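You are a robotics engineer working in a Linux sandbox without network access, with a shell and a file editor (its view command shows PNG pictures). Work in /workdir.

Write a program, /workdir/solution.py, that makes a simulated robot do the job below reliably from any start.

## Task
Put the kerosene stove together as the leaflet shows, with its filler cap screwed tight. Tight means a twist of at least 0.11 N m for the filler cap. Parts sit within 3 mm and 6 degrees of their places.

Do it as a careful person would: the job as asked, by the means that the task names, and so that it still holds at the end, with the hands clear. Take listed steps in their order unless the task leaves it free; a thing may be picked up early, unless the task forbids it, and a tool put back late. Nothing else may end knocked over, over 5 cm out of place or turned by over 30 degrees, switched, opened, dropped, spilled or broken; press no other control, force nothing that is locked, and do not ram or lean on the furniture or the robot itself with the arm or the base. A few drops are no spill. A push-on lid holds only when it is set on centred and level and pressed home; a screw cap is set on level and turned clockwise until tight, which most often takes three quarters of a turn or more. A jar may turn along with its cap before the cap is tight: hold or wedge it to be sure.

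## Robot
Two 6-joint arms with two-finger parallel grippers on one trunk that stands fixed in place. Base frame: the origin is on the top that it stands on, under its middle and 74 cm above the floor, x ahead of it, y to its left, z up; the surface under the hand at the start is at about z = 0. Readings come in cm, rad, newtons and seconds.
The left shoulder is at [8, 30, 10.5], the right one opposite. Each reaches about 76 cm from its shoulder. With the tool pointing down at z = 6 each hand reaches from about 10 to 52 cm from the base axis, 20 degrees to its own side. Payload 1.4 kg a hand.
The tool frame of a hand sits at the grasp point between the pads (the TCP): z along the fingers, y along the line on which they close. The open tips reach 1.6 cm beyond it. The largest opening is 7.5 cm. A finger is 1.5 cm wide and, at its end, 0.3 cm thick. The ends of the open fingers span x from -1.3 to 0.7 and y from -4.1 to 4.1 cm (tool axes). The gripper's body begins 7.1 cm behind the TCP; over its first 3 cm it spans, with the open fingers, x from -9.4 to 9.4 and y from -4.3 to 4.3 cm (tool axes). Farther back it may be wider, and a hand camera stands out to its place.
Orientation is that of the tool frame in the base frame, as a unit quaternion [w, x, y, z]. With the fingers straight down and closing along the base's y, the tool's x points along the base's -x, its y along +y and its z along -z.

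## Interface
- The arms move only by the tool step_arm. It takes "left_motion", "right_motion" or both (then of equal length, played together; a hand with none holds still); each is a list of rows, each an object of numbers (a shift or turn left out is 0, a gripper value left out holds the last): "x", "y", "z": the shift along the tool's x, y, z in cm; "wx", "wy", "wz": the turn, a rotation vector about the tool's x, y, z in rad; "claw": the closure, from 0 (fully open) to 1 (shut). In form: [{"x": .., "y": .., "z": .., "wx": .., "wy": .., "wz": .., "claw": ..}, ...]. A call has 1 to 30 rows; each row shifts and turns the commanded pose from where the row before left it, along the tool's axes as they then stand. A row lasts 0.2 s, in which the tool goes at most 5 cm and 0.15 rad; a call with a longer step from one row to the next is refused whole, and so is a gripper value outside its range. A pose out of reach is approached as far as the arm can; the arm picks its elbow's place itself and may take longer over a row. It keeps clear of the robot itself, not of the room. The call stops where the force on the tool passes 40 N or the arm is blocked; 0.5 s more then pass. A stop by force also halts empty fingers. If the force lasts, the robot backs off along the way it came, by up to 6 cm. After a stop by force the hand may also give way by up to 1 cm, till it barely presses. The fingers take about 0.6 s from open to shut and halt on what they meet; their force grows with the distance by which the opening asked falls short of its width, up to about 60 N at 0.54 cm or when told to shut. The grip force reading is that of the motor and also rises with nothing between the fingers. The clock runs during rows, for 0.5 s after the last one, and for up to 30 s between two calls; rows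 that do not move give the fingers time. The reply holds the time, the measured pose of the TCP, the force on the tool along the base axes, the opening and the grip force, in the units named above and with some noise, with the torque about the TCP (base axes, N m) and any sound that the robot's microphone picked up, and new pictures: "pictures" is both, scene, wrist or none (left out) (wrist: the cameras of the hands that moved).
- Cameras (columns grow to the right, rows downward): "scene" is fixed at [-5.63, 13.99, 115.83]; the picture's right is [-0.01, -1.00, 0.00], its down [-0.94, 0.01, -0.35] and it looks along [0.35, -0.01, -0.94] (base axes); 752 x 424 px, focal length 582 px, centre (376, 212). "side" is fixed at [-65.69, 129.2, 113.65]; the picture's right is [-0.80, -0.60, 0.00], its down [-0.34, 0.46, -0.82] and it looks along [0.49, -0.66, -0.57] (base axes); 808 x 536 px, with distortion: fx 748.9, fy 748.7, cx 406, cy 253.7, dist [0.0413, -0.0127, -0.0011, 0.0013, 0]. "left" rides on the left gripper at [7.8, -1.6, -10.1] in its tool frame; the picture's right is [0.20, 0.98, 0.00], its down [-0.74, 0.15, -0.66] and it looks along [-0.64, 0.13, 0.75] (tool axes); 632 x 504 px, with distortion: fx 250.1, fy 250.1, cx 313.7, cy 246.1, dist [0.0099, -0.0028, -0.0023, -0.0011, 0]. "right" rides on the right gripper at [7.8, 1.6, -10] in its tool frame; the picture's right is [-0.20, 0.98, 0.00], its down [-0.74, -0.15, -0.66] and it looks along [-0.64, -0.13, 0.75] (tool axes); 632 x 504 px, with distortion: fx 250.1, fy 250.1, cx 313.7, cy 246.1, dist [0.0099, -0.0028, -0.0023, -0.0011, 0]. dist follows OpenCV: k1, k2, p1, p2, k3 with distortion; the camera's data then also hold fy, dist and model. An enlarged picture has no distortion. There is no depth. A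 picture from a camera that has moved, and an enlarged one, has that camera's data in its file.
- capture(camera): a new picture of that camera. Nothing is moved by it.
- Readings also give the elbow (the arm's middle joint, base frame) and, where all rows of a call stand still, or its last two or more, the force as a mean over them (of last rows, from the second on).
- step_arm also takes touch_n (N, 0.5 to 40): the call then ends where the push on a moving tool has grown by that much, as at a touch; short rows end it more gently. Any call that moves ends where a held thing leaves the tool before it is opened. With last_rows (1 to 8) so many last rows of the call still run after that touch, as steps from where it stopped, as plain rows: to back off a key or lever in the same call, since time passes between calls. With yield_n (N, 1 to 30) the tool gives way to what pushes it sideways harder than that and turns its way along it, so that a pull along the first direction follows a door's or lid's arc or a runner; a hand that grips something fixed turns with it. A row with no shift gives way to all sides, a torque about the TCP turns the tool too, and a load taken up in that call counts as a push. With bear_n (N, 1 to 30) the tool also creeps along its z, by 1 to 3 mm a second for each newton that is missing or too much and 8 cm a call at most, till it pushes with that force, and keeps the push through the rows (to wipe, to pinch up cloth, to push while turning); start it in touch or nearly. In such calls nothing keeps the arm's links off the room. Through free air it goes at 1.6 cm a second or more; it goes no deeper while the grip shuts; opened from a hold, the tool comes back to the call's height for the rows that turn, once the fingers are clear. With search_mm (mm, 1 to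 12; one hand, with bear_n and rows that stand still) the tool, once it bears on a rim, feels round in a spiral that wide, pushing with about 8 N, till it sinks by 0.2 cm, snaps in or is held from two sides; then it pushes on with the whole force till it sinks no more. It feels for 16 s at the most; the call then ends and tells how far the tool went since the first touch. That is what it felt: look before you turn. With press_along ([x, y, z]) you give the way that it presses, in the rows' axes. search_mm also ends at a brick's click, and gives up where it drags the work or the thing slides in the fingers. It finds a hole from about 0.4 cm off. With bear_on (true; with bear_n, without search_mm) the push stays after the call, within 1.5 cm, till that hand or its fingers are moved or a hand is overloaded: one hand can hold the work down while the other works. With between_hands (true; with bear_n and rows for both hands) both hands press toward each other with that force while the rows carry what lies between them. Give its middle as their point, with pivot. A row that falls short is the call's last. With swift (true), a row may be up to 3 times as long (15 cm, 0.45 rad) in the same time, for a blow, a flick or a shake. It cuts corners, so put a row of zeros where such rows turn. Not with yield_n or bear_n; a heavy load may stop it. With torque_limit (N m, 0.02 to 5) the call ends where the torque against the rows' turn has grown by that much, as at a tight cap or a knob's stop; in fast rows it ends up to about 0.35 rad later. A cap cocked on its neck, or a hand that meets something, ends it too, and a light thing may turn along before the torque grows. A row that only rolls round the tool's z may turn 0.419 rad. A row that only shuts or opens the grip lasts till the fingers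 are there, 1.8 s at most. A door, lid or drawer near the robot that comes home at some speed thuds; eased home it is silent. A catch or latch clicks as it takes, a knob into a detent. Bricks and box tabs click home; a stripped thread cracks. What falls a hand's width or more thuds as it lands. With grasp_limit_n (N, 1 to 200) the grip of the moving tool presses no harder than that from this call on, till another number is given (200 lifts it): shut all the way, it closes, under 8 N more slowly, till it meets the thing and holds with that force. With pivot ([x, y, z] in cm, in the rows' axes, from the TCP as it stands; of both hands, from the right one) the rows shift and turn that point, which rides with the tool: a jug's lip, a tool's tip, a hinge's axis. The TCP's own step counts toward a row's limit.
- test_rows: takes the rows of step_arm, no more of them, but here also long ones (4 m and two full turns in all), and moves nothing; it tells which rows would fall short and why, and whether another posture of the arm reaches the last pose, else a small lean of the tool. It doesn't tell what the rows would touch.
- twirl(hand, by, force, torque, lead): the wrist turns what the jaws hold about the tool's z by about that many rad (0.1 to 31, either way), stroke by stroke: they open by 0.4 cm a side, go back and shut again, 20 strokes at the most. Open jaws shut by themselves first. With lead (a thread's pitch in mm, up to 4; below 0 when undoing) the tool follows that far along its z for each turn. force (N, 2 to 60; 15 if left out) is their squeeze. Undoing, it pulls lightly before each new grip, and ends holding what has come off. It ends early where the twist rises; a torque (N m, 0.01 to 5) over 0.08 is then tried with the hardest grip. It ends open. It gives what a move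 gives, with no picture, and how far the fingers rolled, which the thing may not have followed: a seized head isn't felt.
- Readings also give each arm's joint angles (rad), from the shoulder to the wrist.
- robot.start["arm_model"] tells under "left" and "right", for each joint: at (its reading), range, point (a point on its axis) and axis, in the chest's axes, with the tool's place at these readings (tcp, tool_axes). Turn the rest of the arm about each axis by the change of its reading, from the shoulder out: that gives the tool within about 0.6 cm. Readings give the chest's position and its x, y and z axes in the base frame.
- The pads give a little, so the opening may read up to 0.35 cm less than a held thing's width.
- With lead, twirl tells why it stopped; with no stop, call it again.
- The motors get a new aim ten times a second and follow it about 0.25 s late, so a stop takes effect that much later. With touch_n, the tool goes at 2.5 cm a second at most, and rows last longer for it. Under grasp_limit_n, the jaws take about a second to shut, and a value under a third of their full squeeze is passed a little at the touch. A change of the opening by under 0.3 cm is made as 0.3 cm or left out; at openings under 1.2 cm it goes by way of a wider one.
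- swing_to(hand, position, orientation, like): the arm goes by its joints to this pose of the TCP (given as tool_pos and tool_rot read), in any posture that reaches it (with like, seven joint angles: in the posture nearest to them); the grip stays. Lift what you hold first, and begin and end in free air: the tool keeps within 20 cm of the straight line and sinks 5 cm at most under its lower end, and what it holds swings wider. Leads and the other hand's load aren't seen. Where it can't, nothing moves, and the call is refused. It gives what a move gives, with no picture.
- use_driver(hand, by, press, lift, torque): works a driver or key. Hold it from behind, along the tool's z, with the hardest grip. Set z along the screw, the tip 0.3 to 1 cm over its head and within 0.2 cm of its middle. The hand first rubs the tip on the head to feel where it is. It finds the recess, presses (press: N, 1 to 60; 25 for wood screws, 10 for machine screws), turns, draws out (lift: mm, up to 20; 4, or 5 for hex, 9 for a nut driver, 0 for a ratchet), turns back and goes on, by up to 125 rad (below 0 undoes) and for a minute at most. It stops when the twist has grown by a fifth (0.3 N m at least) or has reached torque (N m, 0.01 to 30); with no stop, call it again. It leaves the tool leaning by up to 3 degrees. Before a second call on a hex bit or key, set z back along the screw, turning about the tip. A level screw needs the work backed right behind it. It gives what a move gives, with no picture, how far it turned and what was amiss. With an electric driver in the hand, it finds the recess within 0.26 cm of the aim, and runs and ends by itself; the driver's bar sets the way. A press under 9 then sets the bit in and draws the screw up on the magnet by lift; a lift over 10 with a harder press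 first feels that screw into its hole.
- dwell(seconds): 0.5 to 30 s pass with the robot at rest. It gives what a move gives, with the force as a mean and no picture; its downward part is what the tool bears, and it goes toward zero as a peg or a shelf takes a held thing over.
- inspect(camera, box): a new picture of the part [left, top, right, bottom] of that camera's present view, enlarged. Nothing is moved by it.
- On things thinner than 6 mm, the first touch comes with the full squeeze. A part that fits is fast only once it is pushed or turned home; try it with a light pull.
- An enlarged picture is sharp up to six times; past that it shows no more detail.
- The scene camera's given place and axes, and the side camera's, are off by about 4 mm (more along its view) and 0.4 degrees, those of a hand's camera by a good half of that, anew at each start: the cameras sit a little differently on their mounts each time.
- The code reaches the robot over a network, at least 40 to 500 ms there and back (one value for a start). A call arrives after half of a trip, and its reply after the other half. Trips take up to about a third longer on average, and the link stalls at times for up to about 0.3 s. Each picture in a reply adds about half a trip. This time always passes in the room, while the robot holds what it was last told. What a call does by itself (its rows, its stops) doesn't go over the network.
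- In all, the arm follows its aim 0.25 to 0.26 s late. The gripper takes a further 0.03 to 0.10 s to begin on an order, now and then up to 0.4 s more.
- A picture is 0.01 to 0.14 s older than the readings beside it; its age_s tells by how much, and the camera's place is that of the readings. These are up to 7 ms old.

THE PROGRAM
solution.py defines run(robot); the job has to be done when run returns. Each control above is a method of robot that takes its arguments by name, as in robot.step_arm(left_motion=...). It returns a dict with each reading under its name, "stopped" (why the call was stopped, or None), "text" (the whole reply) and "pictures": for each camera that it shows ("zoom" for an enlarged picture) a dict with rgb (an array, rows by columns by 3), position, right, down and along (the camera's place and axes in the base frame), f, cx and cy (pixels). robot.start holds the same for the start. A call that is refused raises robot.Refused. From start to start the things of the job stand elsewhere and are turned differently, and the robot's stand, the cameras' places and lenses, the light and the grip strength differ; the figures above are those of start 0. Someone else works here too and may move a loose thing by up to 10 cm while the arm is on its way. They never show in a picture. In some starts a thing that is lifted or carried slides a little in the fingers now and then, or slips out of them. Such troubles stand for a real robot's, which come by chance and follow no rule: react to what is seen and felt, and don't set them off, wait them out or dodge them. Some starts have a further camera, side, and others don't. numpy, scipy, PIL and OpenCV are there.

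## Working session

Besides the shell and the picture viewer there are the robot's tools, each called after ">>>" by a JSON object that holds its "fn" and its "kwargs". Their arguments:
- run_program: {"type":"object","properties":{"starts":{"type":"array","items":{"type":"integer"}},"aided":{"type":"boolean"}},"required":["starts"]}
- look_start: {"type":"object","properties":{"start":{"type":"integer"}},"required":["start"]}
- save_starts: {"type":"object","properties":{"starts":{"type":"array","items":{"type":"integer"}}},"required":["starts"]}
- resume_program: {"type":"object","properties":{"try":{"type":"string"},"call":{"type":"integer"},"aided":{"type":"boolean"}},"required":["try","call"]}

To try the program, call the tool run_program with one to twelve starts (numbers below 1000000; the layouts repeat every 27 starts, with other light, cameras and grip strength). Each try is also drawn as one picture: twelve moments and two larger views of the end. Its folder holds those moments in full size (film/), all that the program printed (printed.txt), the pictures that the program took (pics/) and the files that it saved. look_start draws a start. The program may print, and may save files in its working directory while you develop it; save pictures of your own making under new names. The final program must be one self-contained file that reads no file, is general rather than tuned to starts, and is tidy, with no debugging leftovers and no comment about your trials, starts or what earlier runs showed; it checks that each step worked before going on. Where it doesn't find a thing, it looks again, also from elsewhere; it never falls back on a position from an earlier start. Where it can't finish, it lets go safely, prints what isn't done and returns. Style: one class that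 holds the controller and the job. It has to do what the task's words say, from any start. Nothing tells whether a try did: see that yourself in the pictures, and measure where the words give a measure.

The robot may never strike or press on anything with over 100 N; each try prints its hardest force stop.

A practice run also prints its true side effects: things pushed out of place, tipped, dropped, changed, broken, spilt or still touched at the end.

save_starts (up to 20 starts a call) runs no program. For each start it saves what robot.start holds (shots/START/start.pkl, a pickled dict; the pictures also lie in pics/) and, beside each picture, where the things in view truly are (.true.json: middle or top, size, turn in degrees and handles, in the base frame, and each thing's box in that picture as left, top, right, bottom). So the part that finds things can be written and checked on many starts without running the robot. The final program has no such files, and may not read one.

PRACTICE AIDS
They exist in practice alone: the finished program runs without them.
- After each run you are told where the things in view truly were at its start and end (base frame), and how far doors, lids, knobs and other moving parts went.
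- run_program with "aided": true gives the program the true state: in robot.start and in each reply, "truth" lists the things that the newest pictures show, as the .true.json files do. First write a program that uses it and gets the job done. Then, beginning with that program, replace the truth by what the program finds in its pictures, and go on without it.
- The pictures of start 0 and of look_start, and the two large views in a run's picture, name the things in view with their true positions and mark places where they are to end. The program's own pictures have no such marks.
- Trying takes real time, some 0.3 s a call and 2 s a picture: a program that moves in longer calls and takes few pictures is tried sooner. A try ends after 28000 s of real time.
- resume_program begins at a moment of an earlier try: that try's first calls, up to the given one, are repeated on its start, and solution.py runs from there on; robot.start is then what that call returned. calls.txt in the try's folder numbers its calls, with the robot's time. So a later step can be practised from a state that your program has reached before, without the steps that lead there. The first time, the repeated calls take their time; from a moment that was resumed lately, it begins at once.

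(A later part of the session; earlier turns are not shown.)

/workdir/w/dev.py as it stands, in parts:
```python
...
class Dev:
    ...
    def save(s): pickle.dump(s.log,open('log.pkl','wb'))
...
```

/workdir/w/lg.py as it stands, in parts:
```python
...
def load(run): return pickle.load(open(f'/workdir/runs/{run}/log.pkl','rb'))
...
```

View /tmp/m100.png

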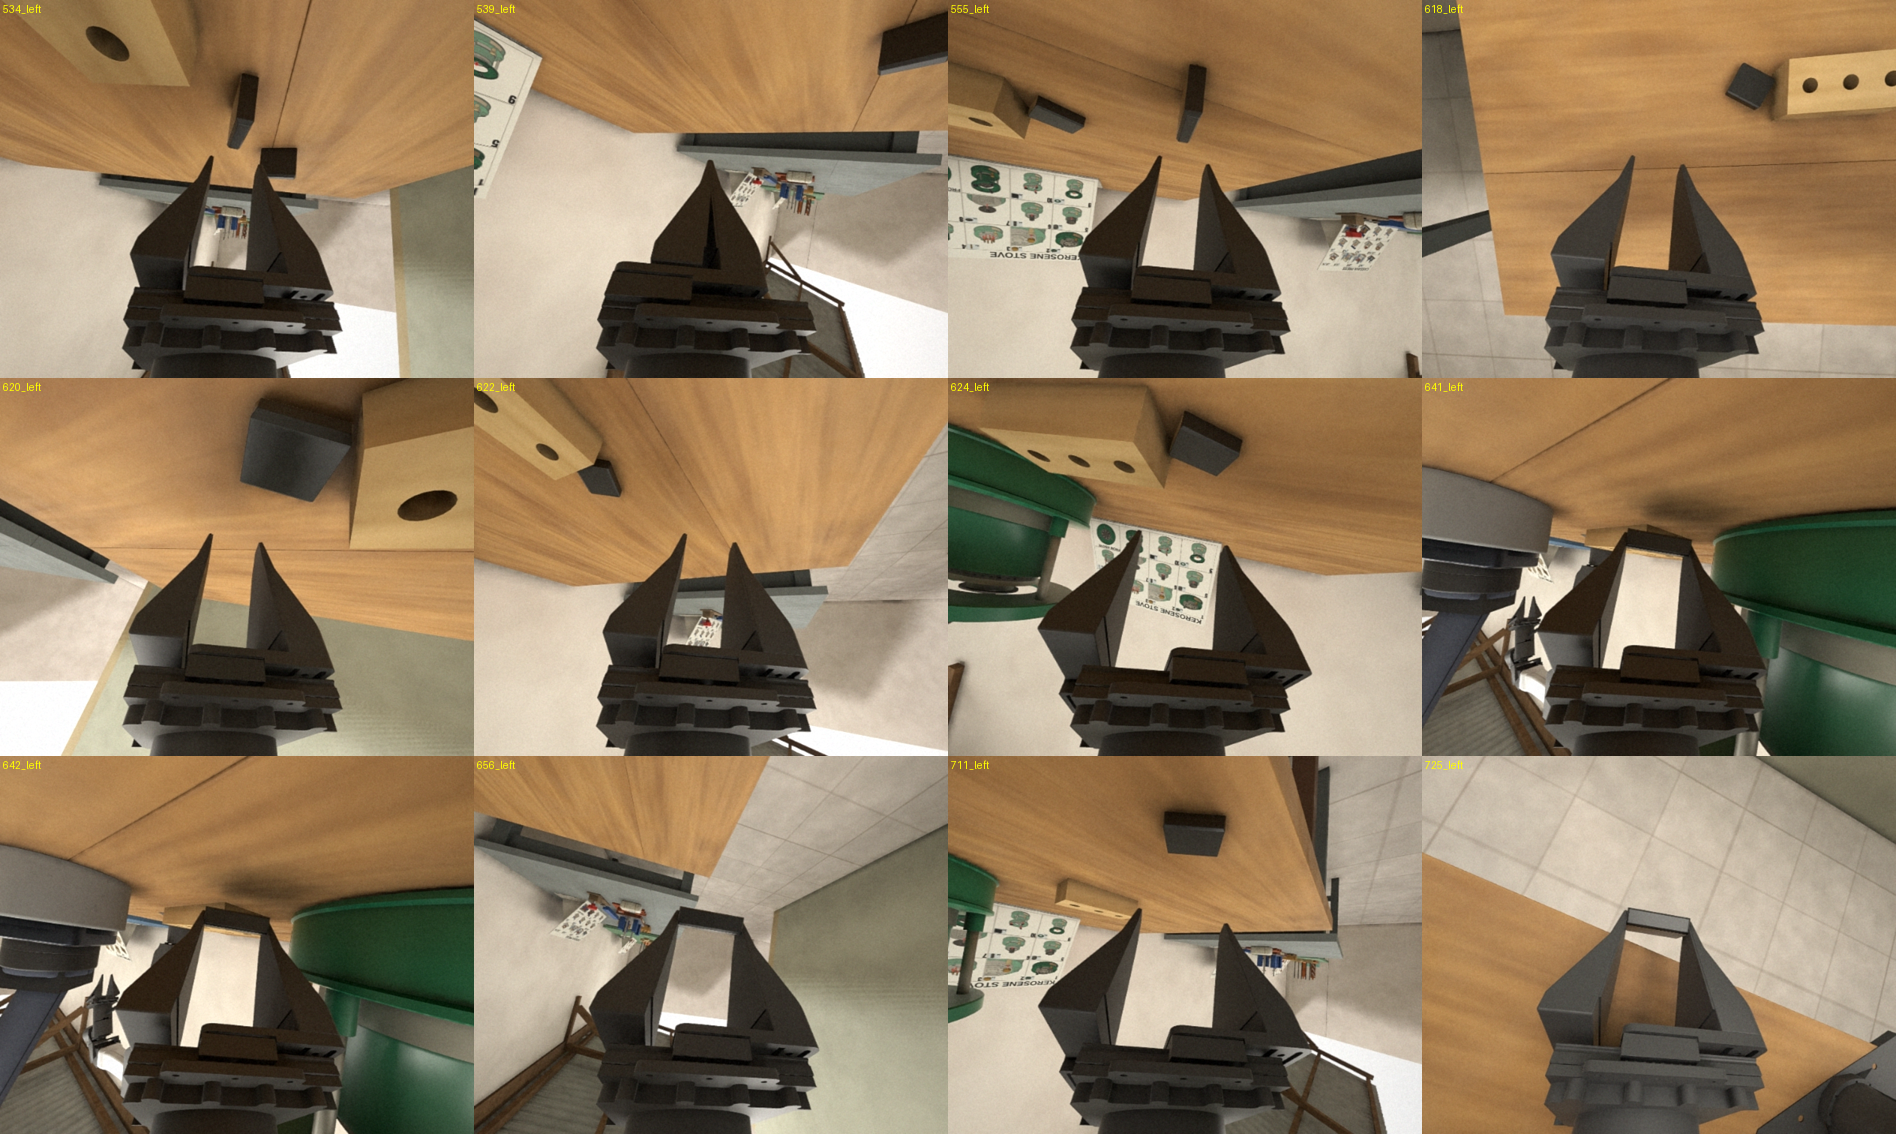

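```bash
cd /workdir/w; sed -n 420,490p src/e_job.py; cat src/d_plan.py
```

```text
        middle = np.eye(4)
        return [([self.cap], [make_seat(self.tank, shift(*FILLER), NECK_TOP, CAP_LOOSE)]),
                (self.wicks, [make_seat(self.tank, shift(*at), BURNER_TOP, TANK_TOP) for at in WICK_HOLES]),
                ([self.drum], [make_seat(self.tank, middle, 9.41, BURNER_FLOOR)]),
                ([self.wide], [make_seat(self.tank, middle, 9.38, BURNER_FLOOR)]),
                ([self.narrow], [make_seat(self.tank, middle, 9.64, BURNER_FLOOR)]),
                ([self.spreader], [make_seat(self.narrow, middle, 11.4, 10.35)]),
                (self.legs, [make_seat(self.tank, shift(*at), SOCKET_TOP, TANK_TOP) for at in SOCKETS]),
                ([self.plate], [make_seat(self.tank, middle, TANK_TOP + 14.9, TANK_TOP + 13.45)]),
                (self.supports, [make_seat(self.plate, slot, 1.26, 0.5) for slot in SLOTS])]

    def prepare(self):
        """Finds the things and learns the arms' errors."""
        for arm in self.arms:
            self.unfold(arm)
        self.survey()
        for arm in self.arms:
            with suppress(Trouble):
                self.calibrate(arm)
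            self.park(arm)
        if not all(map(self.known, self.things)):
            self.survey()
        for thing in self.loose:
            if thing.base is None:
                self.seek(thing)

    def complete(self, parts, seats):
        """Carries out one of the leaflet's steps, and mends what goes wrong in it."""
        for _ in range(2 * len(parts) + 9):
            for thing in map(self.root, [seats[0].parent, *parts]):
                if not self.known(thing) and not self.seek(thing):
                    raise Trouble(f"the {thing.kind} is nowhere to be seen")
            things = [part for part in parts if part.seat is None]
            if not things:
                return
            try:
                self.mount(things, self.free_seats(things[0]))
            except Trouble as trouble:
                self.note("TROUBLE", trouble)
                self.recover(trouble)
        raise Trouble(f"the {parts[0].kind} could not be put in place")

    def finish(self):
        """Puts down what is still held, parks the arms and tells what is not done."""
        for arm in self.arms:
            for _ in range(3):
                with suppress(Trouble):
                    if arm.held:
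                        arm.shunned.append(self.true_joints(arm))
                        self.mount([arm.held], [])
            with suppress(Trouble):
                if arm.held:
                    self.put_down(arm)
            if not self.is_parked(arm):
                self.withdraw(arm)
        undone = [part.kind for parts, _ in self.steps for part in parts if part.seat is None]
        print("Not in place: " + ", ".join(undone) if undone else "The stove is put together.")

    def build(self):
        try:
            self.prepare()
            for parts, seats in self.steps:
                self.complete(parts, seats)
        except Trouble as trouble:
            print(f"Stopped, as {trouble}.")
        finally:
            self.finish()


def run(robot):
    StoveBuilder(robot).build()

    # ------------------------------------------------------------ planning

    def clearance(self, balls, ignored=(), table=-0.2):
        """For each row of balls, how far it keeps from the table and from the things on it; 3 at most."""
        flat = balls.reshape(-1, 4)
        gaps = np.minimum(flat[:, 2] - flat[:, 3] - table, 3)
        for thing in self.solid_things():
            if thing not in ignored:
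                pose = self.pose(thing)
                hull = apply(pose, thing.shape.hull)
                near = np.flatnonzero(flat[:, 2] - flat[:, 3] < hull[:, 2].max() + 3)
                for axis in (0, 1):
                    beyond = abs(flat[near, axis] - (hull[:, axis].max() + hull[:, axis].min()) / 2) - flat[near, 3]
                    near = near[beyond < np.ptp(hull[:, axis]) / 2 + 3]
                if len(near):
                    distance = distance_to(thing.shape, apply(inverse(pose), flat[near, :3]))
                    gaps[near] = np.minimum(gaps[near], distance - flat[near, 3])
        return gaps.reshape(balls.shape[:-1]).min(-1)

    def gaps(self, arm, postures, in_hand, ignored):
        """For each true posture, how far an arm and what is in its hand keep from everything."""
        return np.minimum(self.clearance(arm_balls(self.pose(arm.foot), postures, in_hand), ignored),
                          body_gap(arm.stand, postures - self.offsets(arm), in_hand) - 0.85)

    def free_height(self, thing, pose):
        """How far a thing has to be lifted from a pose to be clear of all around it and free to go sideways."""
        ignored, balls = self.family(thing) + [arm.body for arm in self.arms], shape_balls(thing.shape, 2.0)
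        aside = np.array([shift(z=-0.35)] + [shift(*polar(far, k * np.pi / 2)) for far in (1.7, 3.4) for k in range(4)])
        for height in np.arange(1.5, 16, 1.0):
            gaps = self.clearance(moved_balls(aside @ shift(z=height) @ pose, balls), ignored)
            if min(gaps[0], gaps[1:].reshape(2, 4).min(0).max()) > 0.9:
                break
        return height

    def strain(self, arm, tools, heights, opening, ignored=()):
        """How awkward each tool pose is, also when raised by these heights; infinite where it cannot be had."""
        joints = np.array([self.posture(arm, shift(z=height) @ tools) for height in heights])
        room = joint_room(joints - self.offsets(arm)).min(0)
        fit = np.flatnonzero(room > 0.025)
        costs = np.full(len(tools), np.inf)
        if len(fit):
            joints = joints[:, fit]
            reach = wrist_reach(joints).min(0)
            gap = self.gaps(arm, joints, hand_balls(opening), [*ignored] + [other.body for other in self.arms]).min(0)
            cost = (0.04 / room[fit] + 0.6 * joints[0, :, 4] ** 2 + 0.3 / (joints[0, :, 2] - 0.3)
                    + 4 / np.maximum(reach - 4, 1) + 0.02 * reach + 2.5 * np.exp(-np.maximum(gap, 0) / 0.3)
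                    + 8 * ((room[fit] < 0.06) | (gap < 0.08) | (reach < 7)))
            cost += sum(3 * np.exp(-length(joints[0] - shunned) ** 2 / 0.3) for shunned in arm.shunned)
            costs[fit] = np.where((gap > -0.15) & (reach > 6), cost, np.inf)
        return costs

    def blindness(self, arm, tools, point, ignored):
        """For each tool pose, whether a point is hidden from the hand's camera or beyond its picture."""
        cameras = tools @ self.pose(arm.camera, arm.hand)
        eyes, ahead = cameras[:, :3, 3], apply(inverse(cameras), point[None])[:, 0]
        hidden = ahead[:, 1] < -0.9 * ahead[:, 2]
        for thing in self.solid_things():
            if thing not in ignored and thing.kind != "arm" and length(self.pose(thing)[:2, 3] - point[:2]) < 25:
                local = inverse(self.pose(thing))
                hidden |= hidden_by(thing.shape, apply(local, np.tile(point, (len(tools), 1))), apply(local, eyes))
        return hidden

    def viewpoint(self, arm, point, steep, eyes=(), ignored=()):
        """A posture in which a free hand's camera sees a point well, so steeply, and not as these eyes did."""
        stand, other = self.pose(arm.foot), self.other(arm)
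        pan = np.arctan2(*(point - stand[:3, 3])[1::-1])
        postures = self.random.uniform((pan - 1.2, -1.2, 0.7, -0.6, -1.2, -1.8),
                                       (pan + 1.2, 1.0, 2.6, 1.4, 1.2, 1.8), (60000, 6))
        cameras = tool_pose(stand, postures) @ self.pose(arm.camera, arm.hand)
        x, y, z = apply(inverse(cameras), point[None])[:, 0].T
        fit = (abs(x) < 0.7 * z) & (abs(y + 0.5 * z) < 0.3 * z)
        fit &= (wrist_reach(postures) > 9) & (joint_room(postures) > 0.15)
        postures, rays = postures[fit], cameras[fit, :3, 3] - point
        far = length(rays)
        rays /= far[:, None]
        costs = 0.06 * abs(far - 25) + 6 * (rays[:, 2] - steep) ** 2 + 0.3 * length(postures - self.true_joints(arm))
        costs += 3 * (abs(y + 0.5 * z) > 0.14 * z)[fit]
        costs += sum(4 * np.exp(6 * (rays @ (eye - point) / length(eye - point) - 1)) for eye in eyes)
        balls = arm_balls(self.pose(other.foot), self.true_joints(other), hand_balls(other.opening)) - (*point, 0)
        along = np.clip(rays @ balls[:, :3].T, 0, far[:, None])[..., None] * rays[:, None]
        costs += 6 * ((length(along - balls[:, :3]) - balls[:, 3]).min(1) < 0.6)
        costs += 6 * self.blindness(arm, tool_pose(stand, postures), point, ignored)
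        for batch in filter(len, np.array_split(costs.argsort(), len(costs) // 200 + 1)):
            clear = batch[self.gaps(arm, postures[batch], hand_balls(arm.opening), [arm.body]) > 2.2]
            if len(clear):
                return postures[clear[0]]
        raise NoWay(f"the {arm.side} hand finds no place to look from")

    def handling(self, arm, thing, pose, lift, grip, tools, opening):
        """The strain of each tool pose with which a grip takes a thing from a pose or leaves it there."""
        costs = self.strain(arm, tools, (0, lift / 2, max(lift, self.rise(thing, pose, grip))), opening, [thing])
        if lean(pose) > 0.2 and np.isfinite(costs).any():
            costs[~fingers_pass(thing.shape, pose, tools, opening)] = np.inf
        return costs

    def setting(self, arm, thing, seat, grip, known):
        """The cost of setting a thing into a seat at each of a grip's yaws; what is worked out is kept in known."""
        pose = self.pose(seat.parent) @ seat.pose
        if seat not in known:
            known[seat] = self.free_height(thing, pose)
        if (arm, seat, grip) not in known:
            tools, mouth = pose @ turn(2, grip.yaws) @ grip.pose, apply(pose, (0, 0, seat.depth + 0.3))
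            cost = self.handling(arm, thing, pose, known[seat], grip, tools, grip.release)
            if seat.parent and thing.shape.radius < 2.5 and np.isfinite(cost).any():
                cost += 2 * self.blindness(arm, shift(z=seat.depth) @ tools, mouth, [thing])
            if seat.parent and grip.rough and thing.kind not in RODS:
                cost += 15
            if seat.parent and thing is self.cap:
                stroke = np.cumprod([np.roll(cost, k) < 8 for k in range(1, 9)], 0).sum(0) * (grip in GRIPS["cap"])
                cost += np.where(stroke > 1, 8 / np.maximum(stroke, 1) + 2 * grip.tilt, np.inf)
            known[arm, seat, grip] = cost
        return known[arm, seat, grip]

    def rise(self, thing, pose, grip):
        """How far the hand has to be raised from a grip for the fingers to be well above a thing at a pose."""
        return (thing.shape.height - grip.pose[2, 3] if lean(pose) < 1 else thing.shape.radius + 1.5) + 3.5

    def starts(self, things, pose=None, wanted=lambda arm, grip: True):
        """The wanted ways to get hold of one of the things, where it is or at a given pose, with their costs."""
        for arm in self.arms:
            if arm.held and pose is None:
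                yaws = np.arange(0, 6.28, SYMMETRY.get(arm.held.kind, np.radians(15)))
                grip = Record(**{**vars(arm.grip), "pose": self.pose(arm.hand, arm.held), "yaws": yaws})
                return [Record(arm=arm, thing=arm.held, grip=grip, costs=np.where(yaws > 0, np.inf, 0)[None])]
        starts = []
        for thing in things:
            at = self.pose(thing) if pose is None else pose
            fallen = lean(at) > 0.2 or (pose is None and thing.last.any())
            lift = self.free_height(thing, at)
            for arm, grip in product(self.arms, GRIPS[thing.kind] + RESCUE_GRIPS.get(thing.kind, []) * bool(fallen)):
                if wanted(arm, grip):
                    tools = (at @ turn(2, grip.yaws) @ grip.pose @ grip.skews[:, None]).reshape(-1, 4, 4)
                    costs = self.handling(arm, thing, at, lift, grip, tools, grip.opening).reshape(grip.costs.shape)
                    starts.append(Record(arm=arm, thing=thing, grip=grip, costs=costs + grip.costs))
        return [start for start in starts if start.costs.min() < np.inf]

    def pairing(self, start, seat, known):
        """The easiest job that leads from a start to a seat."""
        arm, thing, grip = start.arm, start.thing, start.grip
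        turns = grip.yaws - grip.yaws[:, None]
        costs = start.costs[..., None] + self.setting(arm, thing, seat, grip, known) + 0.7 * self.is_parked(arm)
        if thing.kind in SYMMETRY:
            costs[:, np.cos(2 * np.pi * turns / SYMMETRY[thing.kind]) < 0.999] = np.inf
        skew, i, j = np.unravel_index(costs.argmin(), costs.shape)
        return Record(cost=costs.min() + seat.onward, arm=arm, thing=thing, seat=seat, grip=grip, skew=grip.skews[skew],
                      hold=turn(2, grip.yaws[i]) @ grip.pose, target=seat.pose @ turn(2, turns[i, j]))

    def easiest(self, starts, seats, known):
        return min([Record(cost=np.inf)] + [self.pairing(start, seat, known) for start, seat in product(starts, seats)],
                   key=lambda job: job.cost)

    def onward(self, thing, spot, seats, known):
        """The cost of taking a thing on from a spot to the easiest of these seats."""
        def wanted(arm, grip):
            return any(self.setting(arm, thing, seat, grip, known).min() < np.inf for seat in seats)

        return self.easiest(self.starts([thing], self.pose(spot.parent) @ spot.pose, wanted), seats, known).cost

    def spots(self, things):
        """Seats where one of the things can be put down for a new grip: the rack first, then the free table."""
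        thing = things[0]
        yield from self.free_holes(thing)
        room = self.free_room(things if len(things) == 1 else ())[::10, ::10]
        room = room - thing.shape.radius - 0.5 * thing.shape.height * thing.last.any()
        places = MAP_PLACES[::10, ::10][room > 2]
        reaches = np.array([abs(length(places - arm.stand[:2, 3]) - 30) for arm in self.arms])
        awkward = 0.5 * reaches.max(0) + 0.5 * reaches.min(0) - np.minimum(room[room > 2], 7)
        for _ in range(min(len(places), 30)):
            place = places[awkward.argmin()]
            awkward += 8 * np.exp(-length(places - place) ** 2 / 40)
            for yaw in np.arange(0, SYMMETRY.get(thing.kind, 0.1) - 0.01, np.pi / 3):
                yield make_seat(None, planar(*place, yaw))
            for yaw in np.arange(8) * np.pi / 4 if thing.kind in LYING and thing.last.any() else ():
                yield make_seat(None, planar(*place, yaw, 0.2) @ LYING[thing.kind])

    def plan(self, things, seats):
        """The next job that brings one of the things to one of the seats, or else to a spot on the way there.

        Things and seats are paired so that all goes easily, and the seats at the far side are filled first.
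        """
        def rank(job):
            foot, middle = job.arm.stand[:2, 3], self.pose(job.seat.parent)
            depth = length((middle @ job.seat.pose)[:2, 3] - foot) - length(middle[:2, 3] - foot)
            return job.cost - 0.15 * depth + 0.06 * length(self.pose(job.thing)[:2, 3] - foot)

        held = [arm.held for arm in self.arms if arm.held]
        things = held or sorted(things, key=lambda thing: not thing.last.any())
        starts, known = self.starts(things), {}
        jobs = [[self.easiest([start for start in starts if start.thing is thing], [seat], known) for seat in seats]
                for thing in things]
        pairs = zip(*linear_sum_assignment([[min(job.cost, 20) for job in row] for row in jobs]))
        direct = [jobs[i][j] for i, j in pairs if jobs[i][j].cost < np.inf]
        best = min(direct, key=rank) if direct and not (held and held[0].failures > 1) else Record(cost=np.inf)
        if best.cost < 10:
            return best
        goals = list(seats)
        for count, spot in enumerate(self.spots(things) if starts else ()):
            job, upright = self.easiest(starts, [spot], known), lean(spot.pose) < 1
            is_goal = upright and len(goals) < len(seats) + 6 and things[0].last.any()
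            if job.cost < best.cost or is_goal:
                onward = self.onward(things[0], spot, seats if upright else goals, known)
                spot.onward = min(onward, 60 if held else np.inf)
                spot.onward += 2 if spot.parent else 10 if upright and things[0].kind in RODS else 4
                job.cost += spot.onward
                best = min(best, job, key=lambda one: one.cost)
                goals += [spot] * bool(is_goal and spot.onward < 40)
            if count > 8 and best.cost < 20 + count / 4:
                break
        if best.cost < np.inf:
            return best
        raise NoWay(f"there is no way to take the {things[0].kind} to its place",
                    None if things[0].parent else things[0])

    def is_parked(self, arm):
        return abs(arm.joints - PARKED[arm.side]).max() < 0.1

    def in_hand(self, arm, opening):
        """Balls in tool axes that cover a hand and what it holds."""
        held = [moved_balls(self.pose(arm.held, arm.hand), shape_balls(arm.held.shape))] if arm.held else []
        return np.vstack([hand_balls(opening), *held])

    def route(self, arm, goal, opening):
        """Postures, as true joint angles, by which the arm gets to a goal posture without touching anything."""
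        if np.isnan(goal).any():
            raise NoWay(f"a place is out of the {arm.side} arm's reach")
        stand, ends = self.pose(arm.foot), np.array([self.true_joints(arm), goal])
        in_hand, ignored = self.in_hand(arm, opening), [arm.body, arm.held]
        random = np.random.default_rng(len(arm.shunned))
        end_gaps = self.gaps(arm, ends, in_hand, ignored)

        def is_clear(postures, margin):
            away = length(tool_pose(stand, postures)[:, None, :3, 3] - tool_pose(stand, ends)[:, :3, 3])
            needed = np.minimum((end_gaps - 0.3 + margin * away / 18).min(1), margin)
            return (self.gaps(arm, postures, in_hand, ignored) > needed) & (wrist_reach(postures) > 5)

        def escape(posture):
            """Short steps up and out of a tight place."""
            for stride in np.geomspace(0.035, 0.15, 12):
                tried = np.clip(posture + random.normal(0, stride, (40, 6)), JOINT_LOW + 0.1, JOINT_HIGH - 0.1)
                merit = (np.minimum(self.gaps(arm, tried, in_hand, ignored), 2) + 0.3 * tool_pose(stand, tried)[:, 2, 3]
                         + 0.5 * np.minimum(wrist_reach(tried), 9))
                posture = tried[merit.argmax()]
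                yield posture

        usual = [raised(stand, end, height) for end in ends for height in (2, 4, 7, 11, 15, 20, 26)]
        usual += [np.r_[end[0], TUCKED[1:4], other[4:]] for end in ends for other in ends]
        between = ends[0] + random.random((60, 1)) * (ends[1] - ends[0]) + random.normal(0, 0.3, (60, 6))
        more = np.clip(between - (0, 0.3, 0.2, 0, 0, 0), JOINT_LOW + 0.12, JOINT_HIGH - 0.12)
        for margin in (1.8, 1.8, 1.3, 0.9):
            way = shortest_way(np.vstack([ends, usual, more]), lambda postures: is_clear(postures, margin))
            if way is not None:
                return way
            more = [*escape(ends[0]), *escape(ends[1])]
        raise NoWay(f"no free way for the {arm.side} arm")
```

```bash
cd /workdir/runs/029_start100; python3 - <<'E'
from PIL import Image, ImageDraw
import json
names=['725_left','727_zoom','738_left','741_scene','752_left','753_left','757_scene','768_left','770_left']
W,H=600,440
im=Image.new('RGB',(W*3,H*3))
for i,n in enumerate(names):
    p=Image.open(f'pics/{n}.png').convert('RGB'); p.thumbnail((W,H))
    ImageDraw.Draw(p).text((3,3),n,fill=(255,255,0))
    im.paste(p,(i%3*W,i//3*H))
    j=json.load(open(f'pics/{n}.json')); print(n,j['position'],j['along'])
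im.save('/tmp/m100.png')
E
sed -n 660,710p calls.txt | awk '{printf "%s:%s:%s  ", $1,$2,substr($4,1,4)} END{print ""}'
```

```text
725_left [-17.1, 15.39, 17.53] [-0.0504, 0.114, -0.9922]
727_zoom [-17.8, 15.72, 16.78] [-0.0504, 0.0771, -0.9957]
738_left [-19.86, 16.36, 20.94] [0.1295, -0.007, -0.9915]
741_scene [4.56, 8.81, 114.08] [0.2012, 0.0048, -0.9795]
752_left [28.87, 17.72, 15.1] [0.8014, -0.0364, -0.5969]
753_left [28.87, 17.72, 15.1] [0.8014, -0.0365, -0.5969]
757_scene [4.56, 8.81, 114.08] [0.2012, 0.0048, -0.9795]
768_left [37.03, 37.87, 19.37] [-0.0447, -0.2967, -0.9539]
770_left [53.23, 29.24, 19.84] [-0.2179, 0.1395, -0.9659]
660:923.6:insp  661:934.5:step  662:934.5:capt  663:935.4:step  664:937.2:step  665:938.0:step  666:938.8:step  667:939.6:step  668:940.3:step  669:941.1:step  670:941.9:step  671:943.5:step  672:944.7:step  673:959.7:step  674:964.5:step  675:969.3:step  676:969.3:capt  677:970.4:step  678:970.5:insp  679:972.5:step  680:973.5:step  681:974.4:step  682:975.2:step  683:976.0:step  684:976.8:step  685:978.7:step  686:979.7:step  687:981.3:step  688:981.4:capt  689:992.8:step  690:999.0:step  691:1022.8:capt  692:1022.9:insp  693:1023.0:insp  694:1023.1:insp  695:1023.2:insp  696:1023.3:insp  697:1023.4:insp  698:1023.5:insp  699:1023.7:insp  700:1023.8:insp  701:1032.8:step  702:1032.8:capt  703:1033.1:capt  704:1033.9:step  705:1035.5:step  706:1041.3:step  707:1041.4:capt  708:1041.5:insp  709:1041.6:insp  710:1041.8:insp  
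```

View /tmp/m100.png

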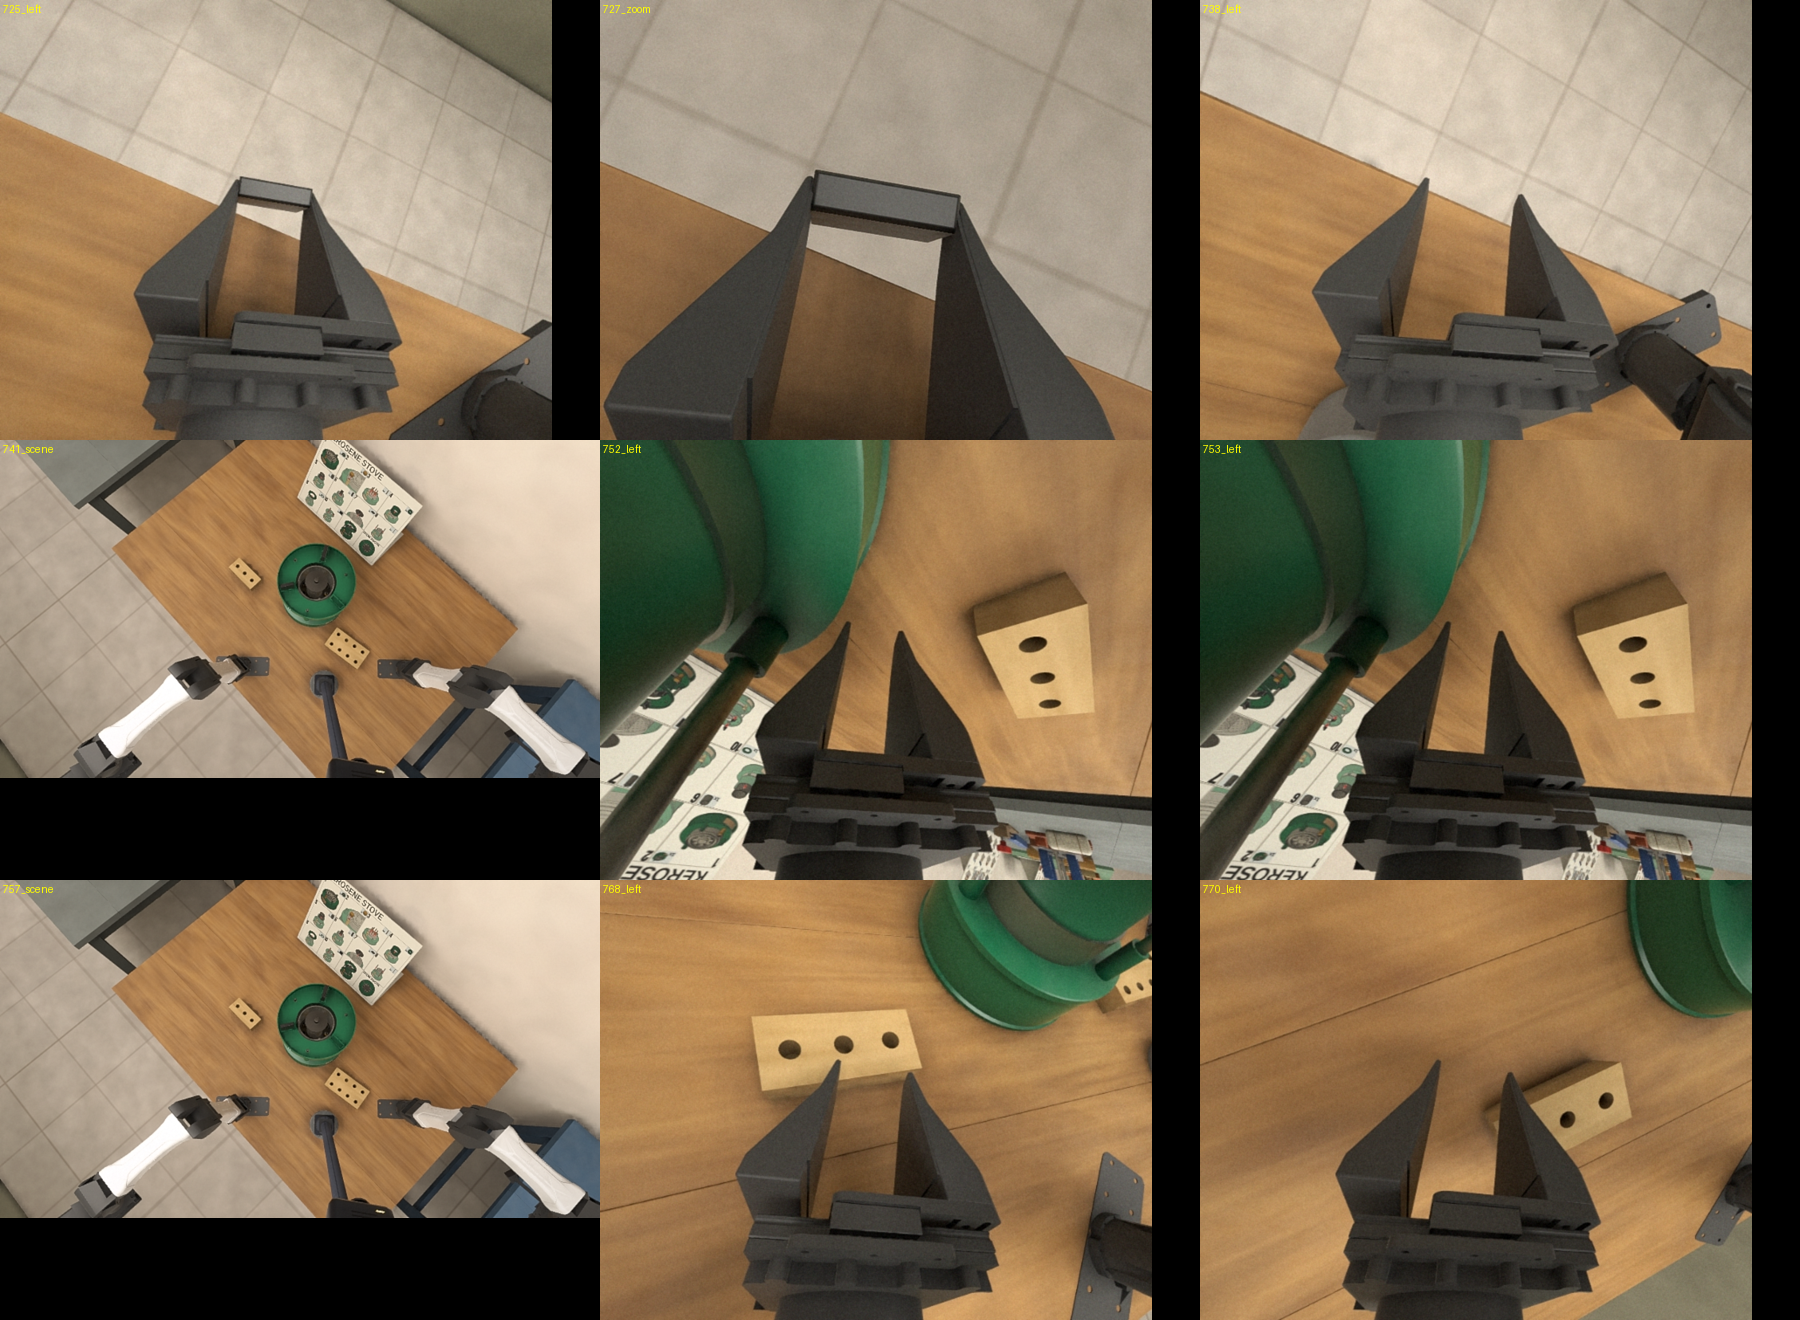

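```bash
cd /workdir/w; grep -n "MAP_\|self.table\b\|def learn_table\|def free_room" src/*.py; awk '/def learn_table/,/def XXXX/' src/b_est.py | head -120
```

```text
src/a_base.py:683:MAP_STEP = 0.3
src/a_base.py:684:MAP_X, MAP_Y = np.arange(-18, 90, MAP_STEP), np.arange(-96, 96, MAP_STEP)
src/a_base.py:685:MAP_PLACES = np.dstack(np.meshgrid(MAP_X, MAP_Y))
src/a_base.py:690:    x, y = np.meshgrid(*(np.linspace(axis[0] - MAP_STEP / 4, axis[-1] + MAP_STEP / 4, len(axis) // 4)
src/a_base.py:691:                         for axis in (MAP_X, MAP_Y)))
src/a_base.py:692:    size = 2 * len(MAP_X), 2 * len(MAP_Y)
src/a_base.py:703:    return cv2.resize(image, (len(MAP_X), len(MAP_Y)), interpolation=cv2.INTER_AREA)
src/a_base.py:714:    spots = np.round(apply(turn(2, yaw), points)[:, :2] / MAP_STEP).astype(int)
src/a_base.py:726:    best, yaws = np.zeros((2, len(MAP_Y), len(MAP_X)), np.float32)
src/a_base.py:737:    around = cv2.morphologyEx(warmth, cv2.MORPH_CLOSE, np.ones([int((size + 3) / MAP_STEP) | 1] * 2, np.uint8))
src/a_base.py:759:    size = int(2 * apart / MAP_STEP) | 1
src/a_base.py:762:    return [planar(MAP_X[j], MAP_Y[i], yaws[i, j]) for i, j in zip(rows[order], columns[order])]
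src/a_base.py:767:    spots = np.round((points[:, :2] - (MAP_X[0], MAP_Y[0])) / MAP_STEP).astype(np.int32)
src/b_est.py:129:        self.table = None
src/b_est.py:409:    def learn_table(self, view):
src/b_est.py:412:        middle = rgb[np.ix_(abs(MAP_Y) < 40, abs(MAP_X - 30) < 25)].reshape(-1, 3)
src/b_est.py:417:        self.table = np.zeros_like(wooden)
src/b_est.py:418:        self.table[top:top + height, left:left + width] = 1
src/b_est.py:419:        self.find_leaflet(view, np.clip(tint[..., 2], 0, 0.7) * (tint[..., 0] > -0.25) * self.table)
src/b_est.py:430:                spots = corners[:, :2] / MAP_STEP / 2 + 56
src/b_est.py:435:            found.append((merit.max(), planar(MAP_X[2 * column], MAP_Y[2 * row], yaw)))
src/b_est.py:439:    def free_room(self, ignored=()):
src/b_est.py:441:        free = np.ones_like(self.table)
src/b_est.py:446:        within = cv2.distanceTransform(self.table, cv2.DIST_L2, 3) * MAP_STEP > 4
src/b_est.py:447:        return cv2.distanceTransform(free, cv2.DIST_L2, 3) * MAP_STEP * within
src/b_est.py:495:        bare = np.insert(MAP_PLACES[self.free_room() > 1][::41], 2, 0, 1)
src/b_est.py:543:        odds = (slim * seen * self.table).ravel().astype(float) ** 4 + 1e-9
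src/b_est.py:544:        middles = np.insert(self.random.choice(MAP_PLACES.reshape(-1, 2), count, p=odds / odds.sum()), 2, radius, 1)
src/d_plan.py:166:        places = MAP_PLACES[::10, ::10][room > 2]
src/e_job.py:35:        if self.table is None:
src/e_job.py:54:        places = np.insert(MAP_PLACES[::10, ::10][room > 1], 2, 0, 1)
    def learn_table(self, view):
        """Notes the colour and extent of the table, and where the leaflet stands."""
        rgb = edge_map(view, self.pose(view.camera), 0)[1].astype(np.float32) + 4
        middle = rgb[np.ix_(abs(MAP_Y) < 40, abs(MAP_X - 30) < 25)].reshape(-1, 3)
        tint = np.log(cv2.blur(rgb, (3, 3)) / np.median(middle[middle[:, 0] > middle[:, 1]], 0))
        wooden = (tint.max(-1) - tint.min(-1) < 0.28) & (tint.mean(-1) > -1)
        wooden = cv2.morphologyEx(wooden.astype(np.uint8), cv2.MORPH_OPEN, np.ones((7, 7), np.uint8))
        left, top, width, height, _ = max(cv2.connectedComponentsWithStats(wooden)[2][1:], key=lambda patch: patch[-1])
        self.table = np.zeros_like(wooden)
        self.table[top:top + height, left:left + width] = 1
        self.find_leaflet(view, np.clip(tint[..., 2], 0, 0.7) * (tint[..., 0] > -0.25) * self.table)

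    def find_leaflet(self, view, paper):
        """The leaflet's foot is a straight border between paper and wood, with wood at both ends."""
        coarse = cv2.resize(paper, None, fx=0.5, fy=0.5, interpolation=cv2.INTER_AREA)
        found = []
        for yaw in np.radians(np.arange(-90, 90, 3)):
            kernel = np.zeros((113, 113), np.float32)
            for weight, x0, x1, y0, y1 in ((3, 0.3, 2.5, -20.7, 20.7), (-2, -2.5, -0.3, -20.7, 20.7),
                                           (-1, 0, 2, 21.5, 25), (-1, 0, 2, -25, -21.5)):
                corners = apply(turn(2, yaw), [(x0, y0, 0), (x1, y0, 0), (x1, y1, 0), (x0, y1, 0)])
                spots = corners[:, :2] / MAP_STEP / 2 + 56
                strip = cv2.fillConvexPoly(np.zeros_like(kernel), np.round(spots * 8).astype(np.int32), 1, shift=3)
                kernel += weight * strip / strip.sum()
            merit = cv2.filter2D(coarse, -1, kernel, borderType=cv2.BORDER_CONSTANT)
            row, column = np.unravel_index(merit.argmax(), merit.shape)
            found.append((merit.max(), planar(MAP_X[2 * column], MAP_Y[2 * row], yaw)))
        poses = [pose for _, pose in sorted(found, key=lambda one: -one[0])[:8]]
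        self.choose(view, self.leaflet, [(None, pose, (0, 0, 0.02, 0.5, 0.8, 0)) for pose in poses], 0)

    def free_room(self, ignored=()):
        """Map of the distance from each place well within the table to the nearest known thing."""
        free = np.ones_like(self.table)
        for other in self.solid_things():
            if other not in ignored and other.kind != "arm" and other.parent is None:
                for piece in other.shape.pieces:
                    paint(free, apply(self.pose(other), piece), 0)
        within = cv2.distanceTransform(self.table, cv2.DIST_L2, 3) * MAP_STEP > 4
        return cv2.distanceTransform(free, cv2.DIST_L2, 3) * MAP_STEP * within

    def family_edges(self, thing):
        """Edge points and their directions of a thing's family, in its axes, and the large parts' heights."""
        self.put(thing, None, np.eye(4))
        members = [(member.shape, self.pose(member)) for member in self.family(thing)]
        thing.base = None
        return (np.vstack([apply(pose, shape.points) for shape, pose in members]),
                np.vstack([shape.tangents @ pose[:3, :3].T for shape, pose in members]),
                [pose[2, 3] + shape.height for shape, pose in members[1:] if shape.radius > 5])

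    def standing(self, view, thing):
        """Likely poses of a thing that stands on the table."""
        levels, period, room = SOUGHT[thing.kind]
        points, tangents, tops = self.family_edges(thing)
        layers = []
        for level in [*levels, *tops]:
            chosen = np.flatnonzero((abs(points[:, 2] - level) < 0.06) & (abs(tangents[:, 2]) < 0.1))
            chosen = chosen[::len(chosen) // 80 + 1]
            if len(chosen):
                field, rgb = edge_map(view, self.pose(view.camera), level)
                layers.append((field, points[chosen], tangents[chosen]))
        merit, yaws = turning_merit(layers, np.arange(0, period or 0.001, 0.45 / thing.shape.radius))
        if thing.kind == "support":
            merit *= blots(rgb, thing.shape.height)
        poses = peaks(merit * (self.free_room() > room), yaws, 12)
        if thing in (self.tank, self.plate):
            return [best_turn(view, self.pose(view.camera), pose, points, tangents) for pose in poses[:3]]
        return poses

    def lying(self, view, thing):
        """Likely poses of a thing that lies on the table."""
        rest = LYING[thing.kind]
        frame = make_shape(lines=frame_lines(*apply(rest, thing.shape.hull).max(0)[:2], 0), spacing=0.4)
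        field, rgb = edge_map(view, self.pose(view.camera), rest[2, 3])
        merit, yaws = turning_merit([(field, frame.points, frame.tangents)], np.arange(0, np.pi, 0.45 / frame.radius))
        merit *= blots(rgb, thing.shape.height)
        poses = peaks(merit * (self.free_room() > 1), yaws, 8)
        return [pose @ turn(2, end) @ rest for pose in poses for end in (0, np.pi)]

    def metal_view(self, view):
        """A view to keep, which shows the edges and the hues of steel and brass, without the known grey things."""
        camera = self.pose(view.camera)
        greys = [apply(inverse(camera) @ self.pose(thing), piece) for thing in self.solid_things()
                 if thing not in (self.tank, self.plate, self.wick_rack, self.leg_rack) for piece in thing.shape.pieces]
        kept = Record(**vars(view))
        kept.camera = Record(**{**vars(self.trunk), "base": camera})
        kept.blocked = view.blocked | silhouette(view, greys)
        bare = np.insert(MAP_PLACES[self.free_room() > 1][::41], 2, 0, 1)
        wood = project(view, apply(inverse(camera), bare[~self.hidden(view, bare)]))
        kept.rgb = np.dstack([metal_hues(view.rgb, np.vstack([view.centre, wood[in_picture(kept, wood)]])),
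                              cv2.GaussianBlur(edge_field(*gradients(view.rgb), 0.02), (0, 0), 1)])
        return kept

    def rod_evidence(self, view, kind, middles, axes):
        """How strongly a metal view speaks for (up to 1) or against rods with these middles and axes.

        An upright leg mirrors the table, so it is known by its edges and not by its hue.
        """
        heights, radii, hues = RODS[kind].T
        camera = self.pose(view.camera)
        rays = unit(camera[:3, 3] - middles)
        across = np.cross(axes, rays)
        marks = middles[:, None] + (heights - SHAPES[kind].height / 2)[:, None] * axes[:, None]
        aside = np.c_[0 * radii, radii * 0.55, radii * -0.55, radii + 0.3, -radii - 0.3, radii, -radii]
        probes = marks[:, :, None] + aside[..., None] * unit(across)[:, None, None]
        pixels = project(view, apply(inverse(camera), probes))
        found = pick_pixels(view.rgb, pixels.reshape(len(axes), -1, 2)).reshape(*pixels.shape[:-1], 4)
        hue = np.where(hues[:, None], found[..., 1], found[..., 0])
        scores = hue[..., :3].mean(-1) * (1.7 - hue[..., 3:5].max(-1)) - 0.7
        mirrors = (axes[:, 2] > 0.9) & (kind == "leg")
        normals = doubled(unit(pixels[mirrors, :, 5:6] - pixels[mirrors, :, 6:]))
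        scores[mirrors] = 2 * np.maximum((found[mirrors, :, 5:, 2:] * normals).sum(-1).min(-1), 0) - 0.5
        shown = in_picture(view, pixels[:, :, 0])
        shown[shown] = ~self.hidden(view, (marks + 0.5 * rays[:, None])[shown])
        return (scores * shown).mean(1) * length(across)

    def ground(self, points):
        """The points of the table, or of the low things on it, that lie in plumb with these."""
        columns = points[:, None] * (1, 1, 0) + np.outer(np.arange(9, -0.05, -0.1), (0, 0, 1))
        gaps = self.clearance(np.insert(columns, 3, 0.05, -1)[:, :, None], [arm.body for arm in self.arms], 0.0)
        return columns[np.arange(len(points)), (gaps < 0).argmax(1)]
```

```bash
cd /workdir/w; cat src/c_motion.py; cat solution_dev.py; cat t97.py | head -80
```

```text
    # ------------------------------------------------------------ moving

    def order(self, control, **arguments):
        """Calls a control that moves the robot and takes in the readings."""
        try:
            self.reply = getattr(self.robot, control)(**arguments)
        except self.robot.Refused as refusal:
            raise Trouble(f"a move was refused: {refusal}") from None
        for arm in self.arms:
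            joints = np.round(read_joints(self.reply, arm.side) / ENCODER_STEP) * ENCODER_STEP
            steps = np.diff(np.vstack([arm.joints, arm.way + joints - arm.way[-1]]), axis=0)
            for step in steps:
                arm.play = np.clip(arm.play - step / JOINT_PLAY, -1, 1)
            travel = abs(steps).sum(0)
            kept = np.exp(-travel - 0.3 * travel.max())
            self.state[arm.drift] *= kept
            self.spread[arm.drift] *= kept[:, None]
            self.spread[:, arm.drift] *= kept
            rounding = (travel > 0) * ENCODER_STEP ** 2 / 12
            self.spread[arm.drift, arm.drift] += np.diag(ARM_DRIFT ** 2 * (1 - kept ** 2) + rounding)
            arm.joints, arm.way, arm.opening = joints, joints[None], self.reply[arm.side + "_grip_width"]
            arm.body.shape = arm_shape(arm.stand, joints)
        stopped = self.reply["stopped"] or ("out of reach" in self.reply["text"] and "out of reach")
        if stopped:
            for arm in self.arms:
                arm.command, arm.in_step = arm.joints, False
            raise Stopped(stopped)

    def swing(self, arm, joints):
        """Goes to a posture by an absolute order, after which the commanded pose is known."""
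        pose = tool_pose(arm.stand, joints)
        self.order("swing_to", hand=arm.side, position=pose[:3, 3].tolist(),
                   orientation=np.roll(Rotation.from_matrix(pose[:3, :3]).as_quat(), 1).tolist(),
                   like=self.reply[arm.side + "_joint angles"])
        arm.command, arm.in_step = joints, True

    def droop(self, arm, joints, push):
        """How far the soft joints give way under the held part's weight, less the force with which it pushes down."""
        middle = tool_pose(arm.stand, joints) @ self.pose(arm.held, arm.hand) @ shift(z=0.4 * arm.held.shape.height)
        rising = (adjoint(shift(*-middle[:3, 3])) @ joint_screws(arm.stand, joints))[5]
        return JOINT_GIVE * (WEIGHTS[arm.held.kind] - push) * rising

    def move(self, arm, stretches, pace=0.85, opening=None, free=True, push=0.0, **options):
        """Follows lists of postures, given as joint readings, and slows down at the end of each list.

        Each command leads its joint by what friction holds it back and, if the hand holds a part, by its droop.
        Moves in free air improve that lead.
        """
        way = arm.joints[None]
        for postures in stretches:
            way = np.vstack([way, paced(arm.stand, np.vstack([way[-1], postures]), pace)[1:]])
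        steps, lag = np.diff(way, axis=0), arm.friction * joint_lag(way[-1])
        lead = np.clip(arm.command - arm.joints - arm.bias - arm.droop, -1.2 * lag, 1.2 * lag)
        span = abs(steps).sum(0)
        arm.bias = arm.bias * np.exp(-0.3 * span.max())
        rows = []
        for step, joints in zip(steps, way[1:]):
            lead = lead + np.minimum(abs(step) / 0.001, 1) * (np.sign(step) * lag - lead)
            arm.droop = self.droop(arm, joints, push) if arm.held else np.zeros(6)
            command = joints + arm.bias + lead + arm.droop
            rows += rows_between(tool_pose(arm.stand, arm.command), tool_pose(arm.stand, command))
            arm.command = command
        if opening is not None:
            rows[0]["claw"] = 1 - opening / FULL_OPENING
        parts = np.array_split(rows, (len(rows) + 29) // 30)
        for part, stretch in zip(parts, np.array_split(np.vstack([way, way[-1]]), len(parts))):
            arm.way = stretch
            self.order("step_arm", **{arm.side + "_motion": list(part)}, **options)
        miss = way[-1] - arm.joints
        if free and abs(miss).max() > 0.06:
            arm.in_step = False
            raise Stopped(f"the {arm.side} arm fell short")
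        if free:
            miss = np.clip(miss, -0.015, 0.015) * (span > 0.002)
            arm.bias = np.clip(arm.bias + 0.5 * miss, -0.035, 0.035)
            arm.friction = np.clip(arm.friction + 0.15 * miss * np.sign(lead) / lag, 0.4, 2)

    def unfold(self, arm):
        """From the starting posture up, back and aside, clear of the scene camera's view."""
        tucked = [np.r_[pan, TUCKED[1:]] for pan in (arm.joints[0], PARKED[arm.side][0])]
        self.move(arm, [[arm.joints + (0, -0.3, -0.1, 0, 0, 0), *tucked]], free=False)
        self.swing(arm, PARKED[arm.side])

    def posture(self, arm, tools):
        """The true joint angles for true tool poses."""
        return solve_joints(self.pose(arm.foot), tools)

    def offsets(self, arm):
        """Roughly, what the true joints differ from their readings."""
        return self.joint_errors(arm, MID_POSTURE, np.zeros(6)) @ self.state

    def readings_for(self, arm, postures):
        """The joint readings at which the arm, going by these true postures, has them."""
        if np.isnan(postures).any():
            raise NoWay(f"a place is out of the {arm.side} arm's reach")
        play, last, offsets, readings = arm.play, self.true_joints(arm), self.offsets(arm), []
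        for joints in postures:
            play = np.where(abs(joints - last) > 2e-4, np.sign(last - joints), play)
            readings.append(joints - self.joint_errors(arm, joints - offsets, play) @ self.state)
            last = joints
        return np.clip(readings, JOINT_LOW + 0.02, JOINT_HIGH - 0.02)

    def travel(self, arm, goal, opening=None):
        """Goes to a true posture by a free way, and meanwhile sets the opening."""
        if not arm.in_step:
            with suppress(Trouble):
                self.swing(arm, arm.joints + arm.bias + arm.droop)
        stops = self.route(arm, goal, max(arm.opening, opening or 0))
        self.move(arm, self.readings_for(arm, stops)[:, None], opening=opening)

    def park(self, arm):
        if not self.is_parked(arm):
            self.travel(arm, PARKED[arm.side] + self.offsets(arm))

    def glide(self, arm, goals, pace=0.4, **options):
        """Takes the hand along straight lines to these true poses."""
        start, postures = self.pose(arm.hand), []
        for goal in goals:
            step = to_step(inverse(start) @ goal)
            count = int(length(step[3:]) + 10 * length(step[:3])) + 1
            postures += [self.posture(arm, start @ to_pose(step * (k + 1) / count)) for k in range(count)]
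            start = goal
        self.move(arm, [self.readings_for(arm, postures)], pace, **options)

    def lift(self, arm, height):
        self.glide(arm, [shift(z=height) @ self.pose(arm.hand)], free=False)

    def miss(self, thing, goal):
        """The turn and shift, in base axes, that would bring a thing to a goal pose."""
        pose = self.pose(thing)
        return np.r_[to_step(goal @ inverse(pose))[:3], goal[:3, 3] - pose[:3, 3]]

    def nudge(self, arm, thing, goal, slack, pace=0.3, **options):
        """A small move of the hand or what it holds.  A joint that moves stops a little amiss, so few are used."""
        joints = self.true_joints(arm)
        screws = joint_screws(self.pose(arm.foot), joints)
        slopes = adjoint(shift(*-self.pose(thing)[:3, 3])) @ screws / np.array(slack)[:, None]
        wanted = self.miss(thing, goal) / slack
        best = np.inf, None
        for used in list(product((0, 1), repeat=6))[1:]:
            part = slopes * used
            change = np.linalg.solve(part.T @ part + np.eye(6) * 300, part.T @ wanted)
            cost = ((wanted - part @ change) ** 2).sum() + ((part * JOINT_SCATTER) ** 2).sum() + 300 * change @ change
            best = min(best, (cost, change), key=lambda one: one[0])
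        self.move(arm, [self.readings_for(arm, [joints + best[1]])], pace, **options)

    def settle(self, arm, thing, goal, slack):
        """Nudges the hand or what it holds until it is at a goal pose within the slack."""
        for _ in range(6):
            self.note("  miss", self.miss(thing, goal) * 10)
            if abs(self.miss(thing, goal) / slack).max() < 1:
                return
            self.nudge(arm, thing, goal, slack)

    def set_fingers(self, arm, opening):
        self.order("step_arm", **{arm.side + "_motion": [{"claw": 1 - min(opening / FULL_OPENING, 1)}]})
import sys,time,traceback; sys.path.insert(0,'/workdir/w')
from stove import *
from px import Proxy
np.set_printoptions(suppress=True,linewidth=200)
def run(robot):
    so=sys.stdout; sys.stdout=open('log.txt','w')
    import shutil; shutil.copy('/workdir/w/stove.py','stove_used.py')
    b=StoveBuilder(Proxy(robot))
    try: b.build()
    except Exception: traceback.print_exc(file=sys.stdout); so.write('EXCEPTION\n')
    finally: print('cpu',time.process_time()); sys.stdout.flush(); sys.stdout=so
import sys,numpy as np,clean
from px import *
run=sys.argv[1]; r=Replay(run)
try: clean.run(r)
except End as e: print('END',e)
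print(run,r.n,len(r.L))
```

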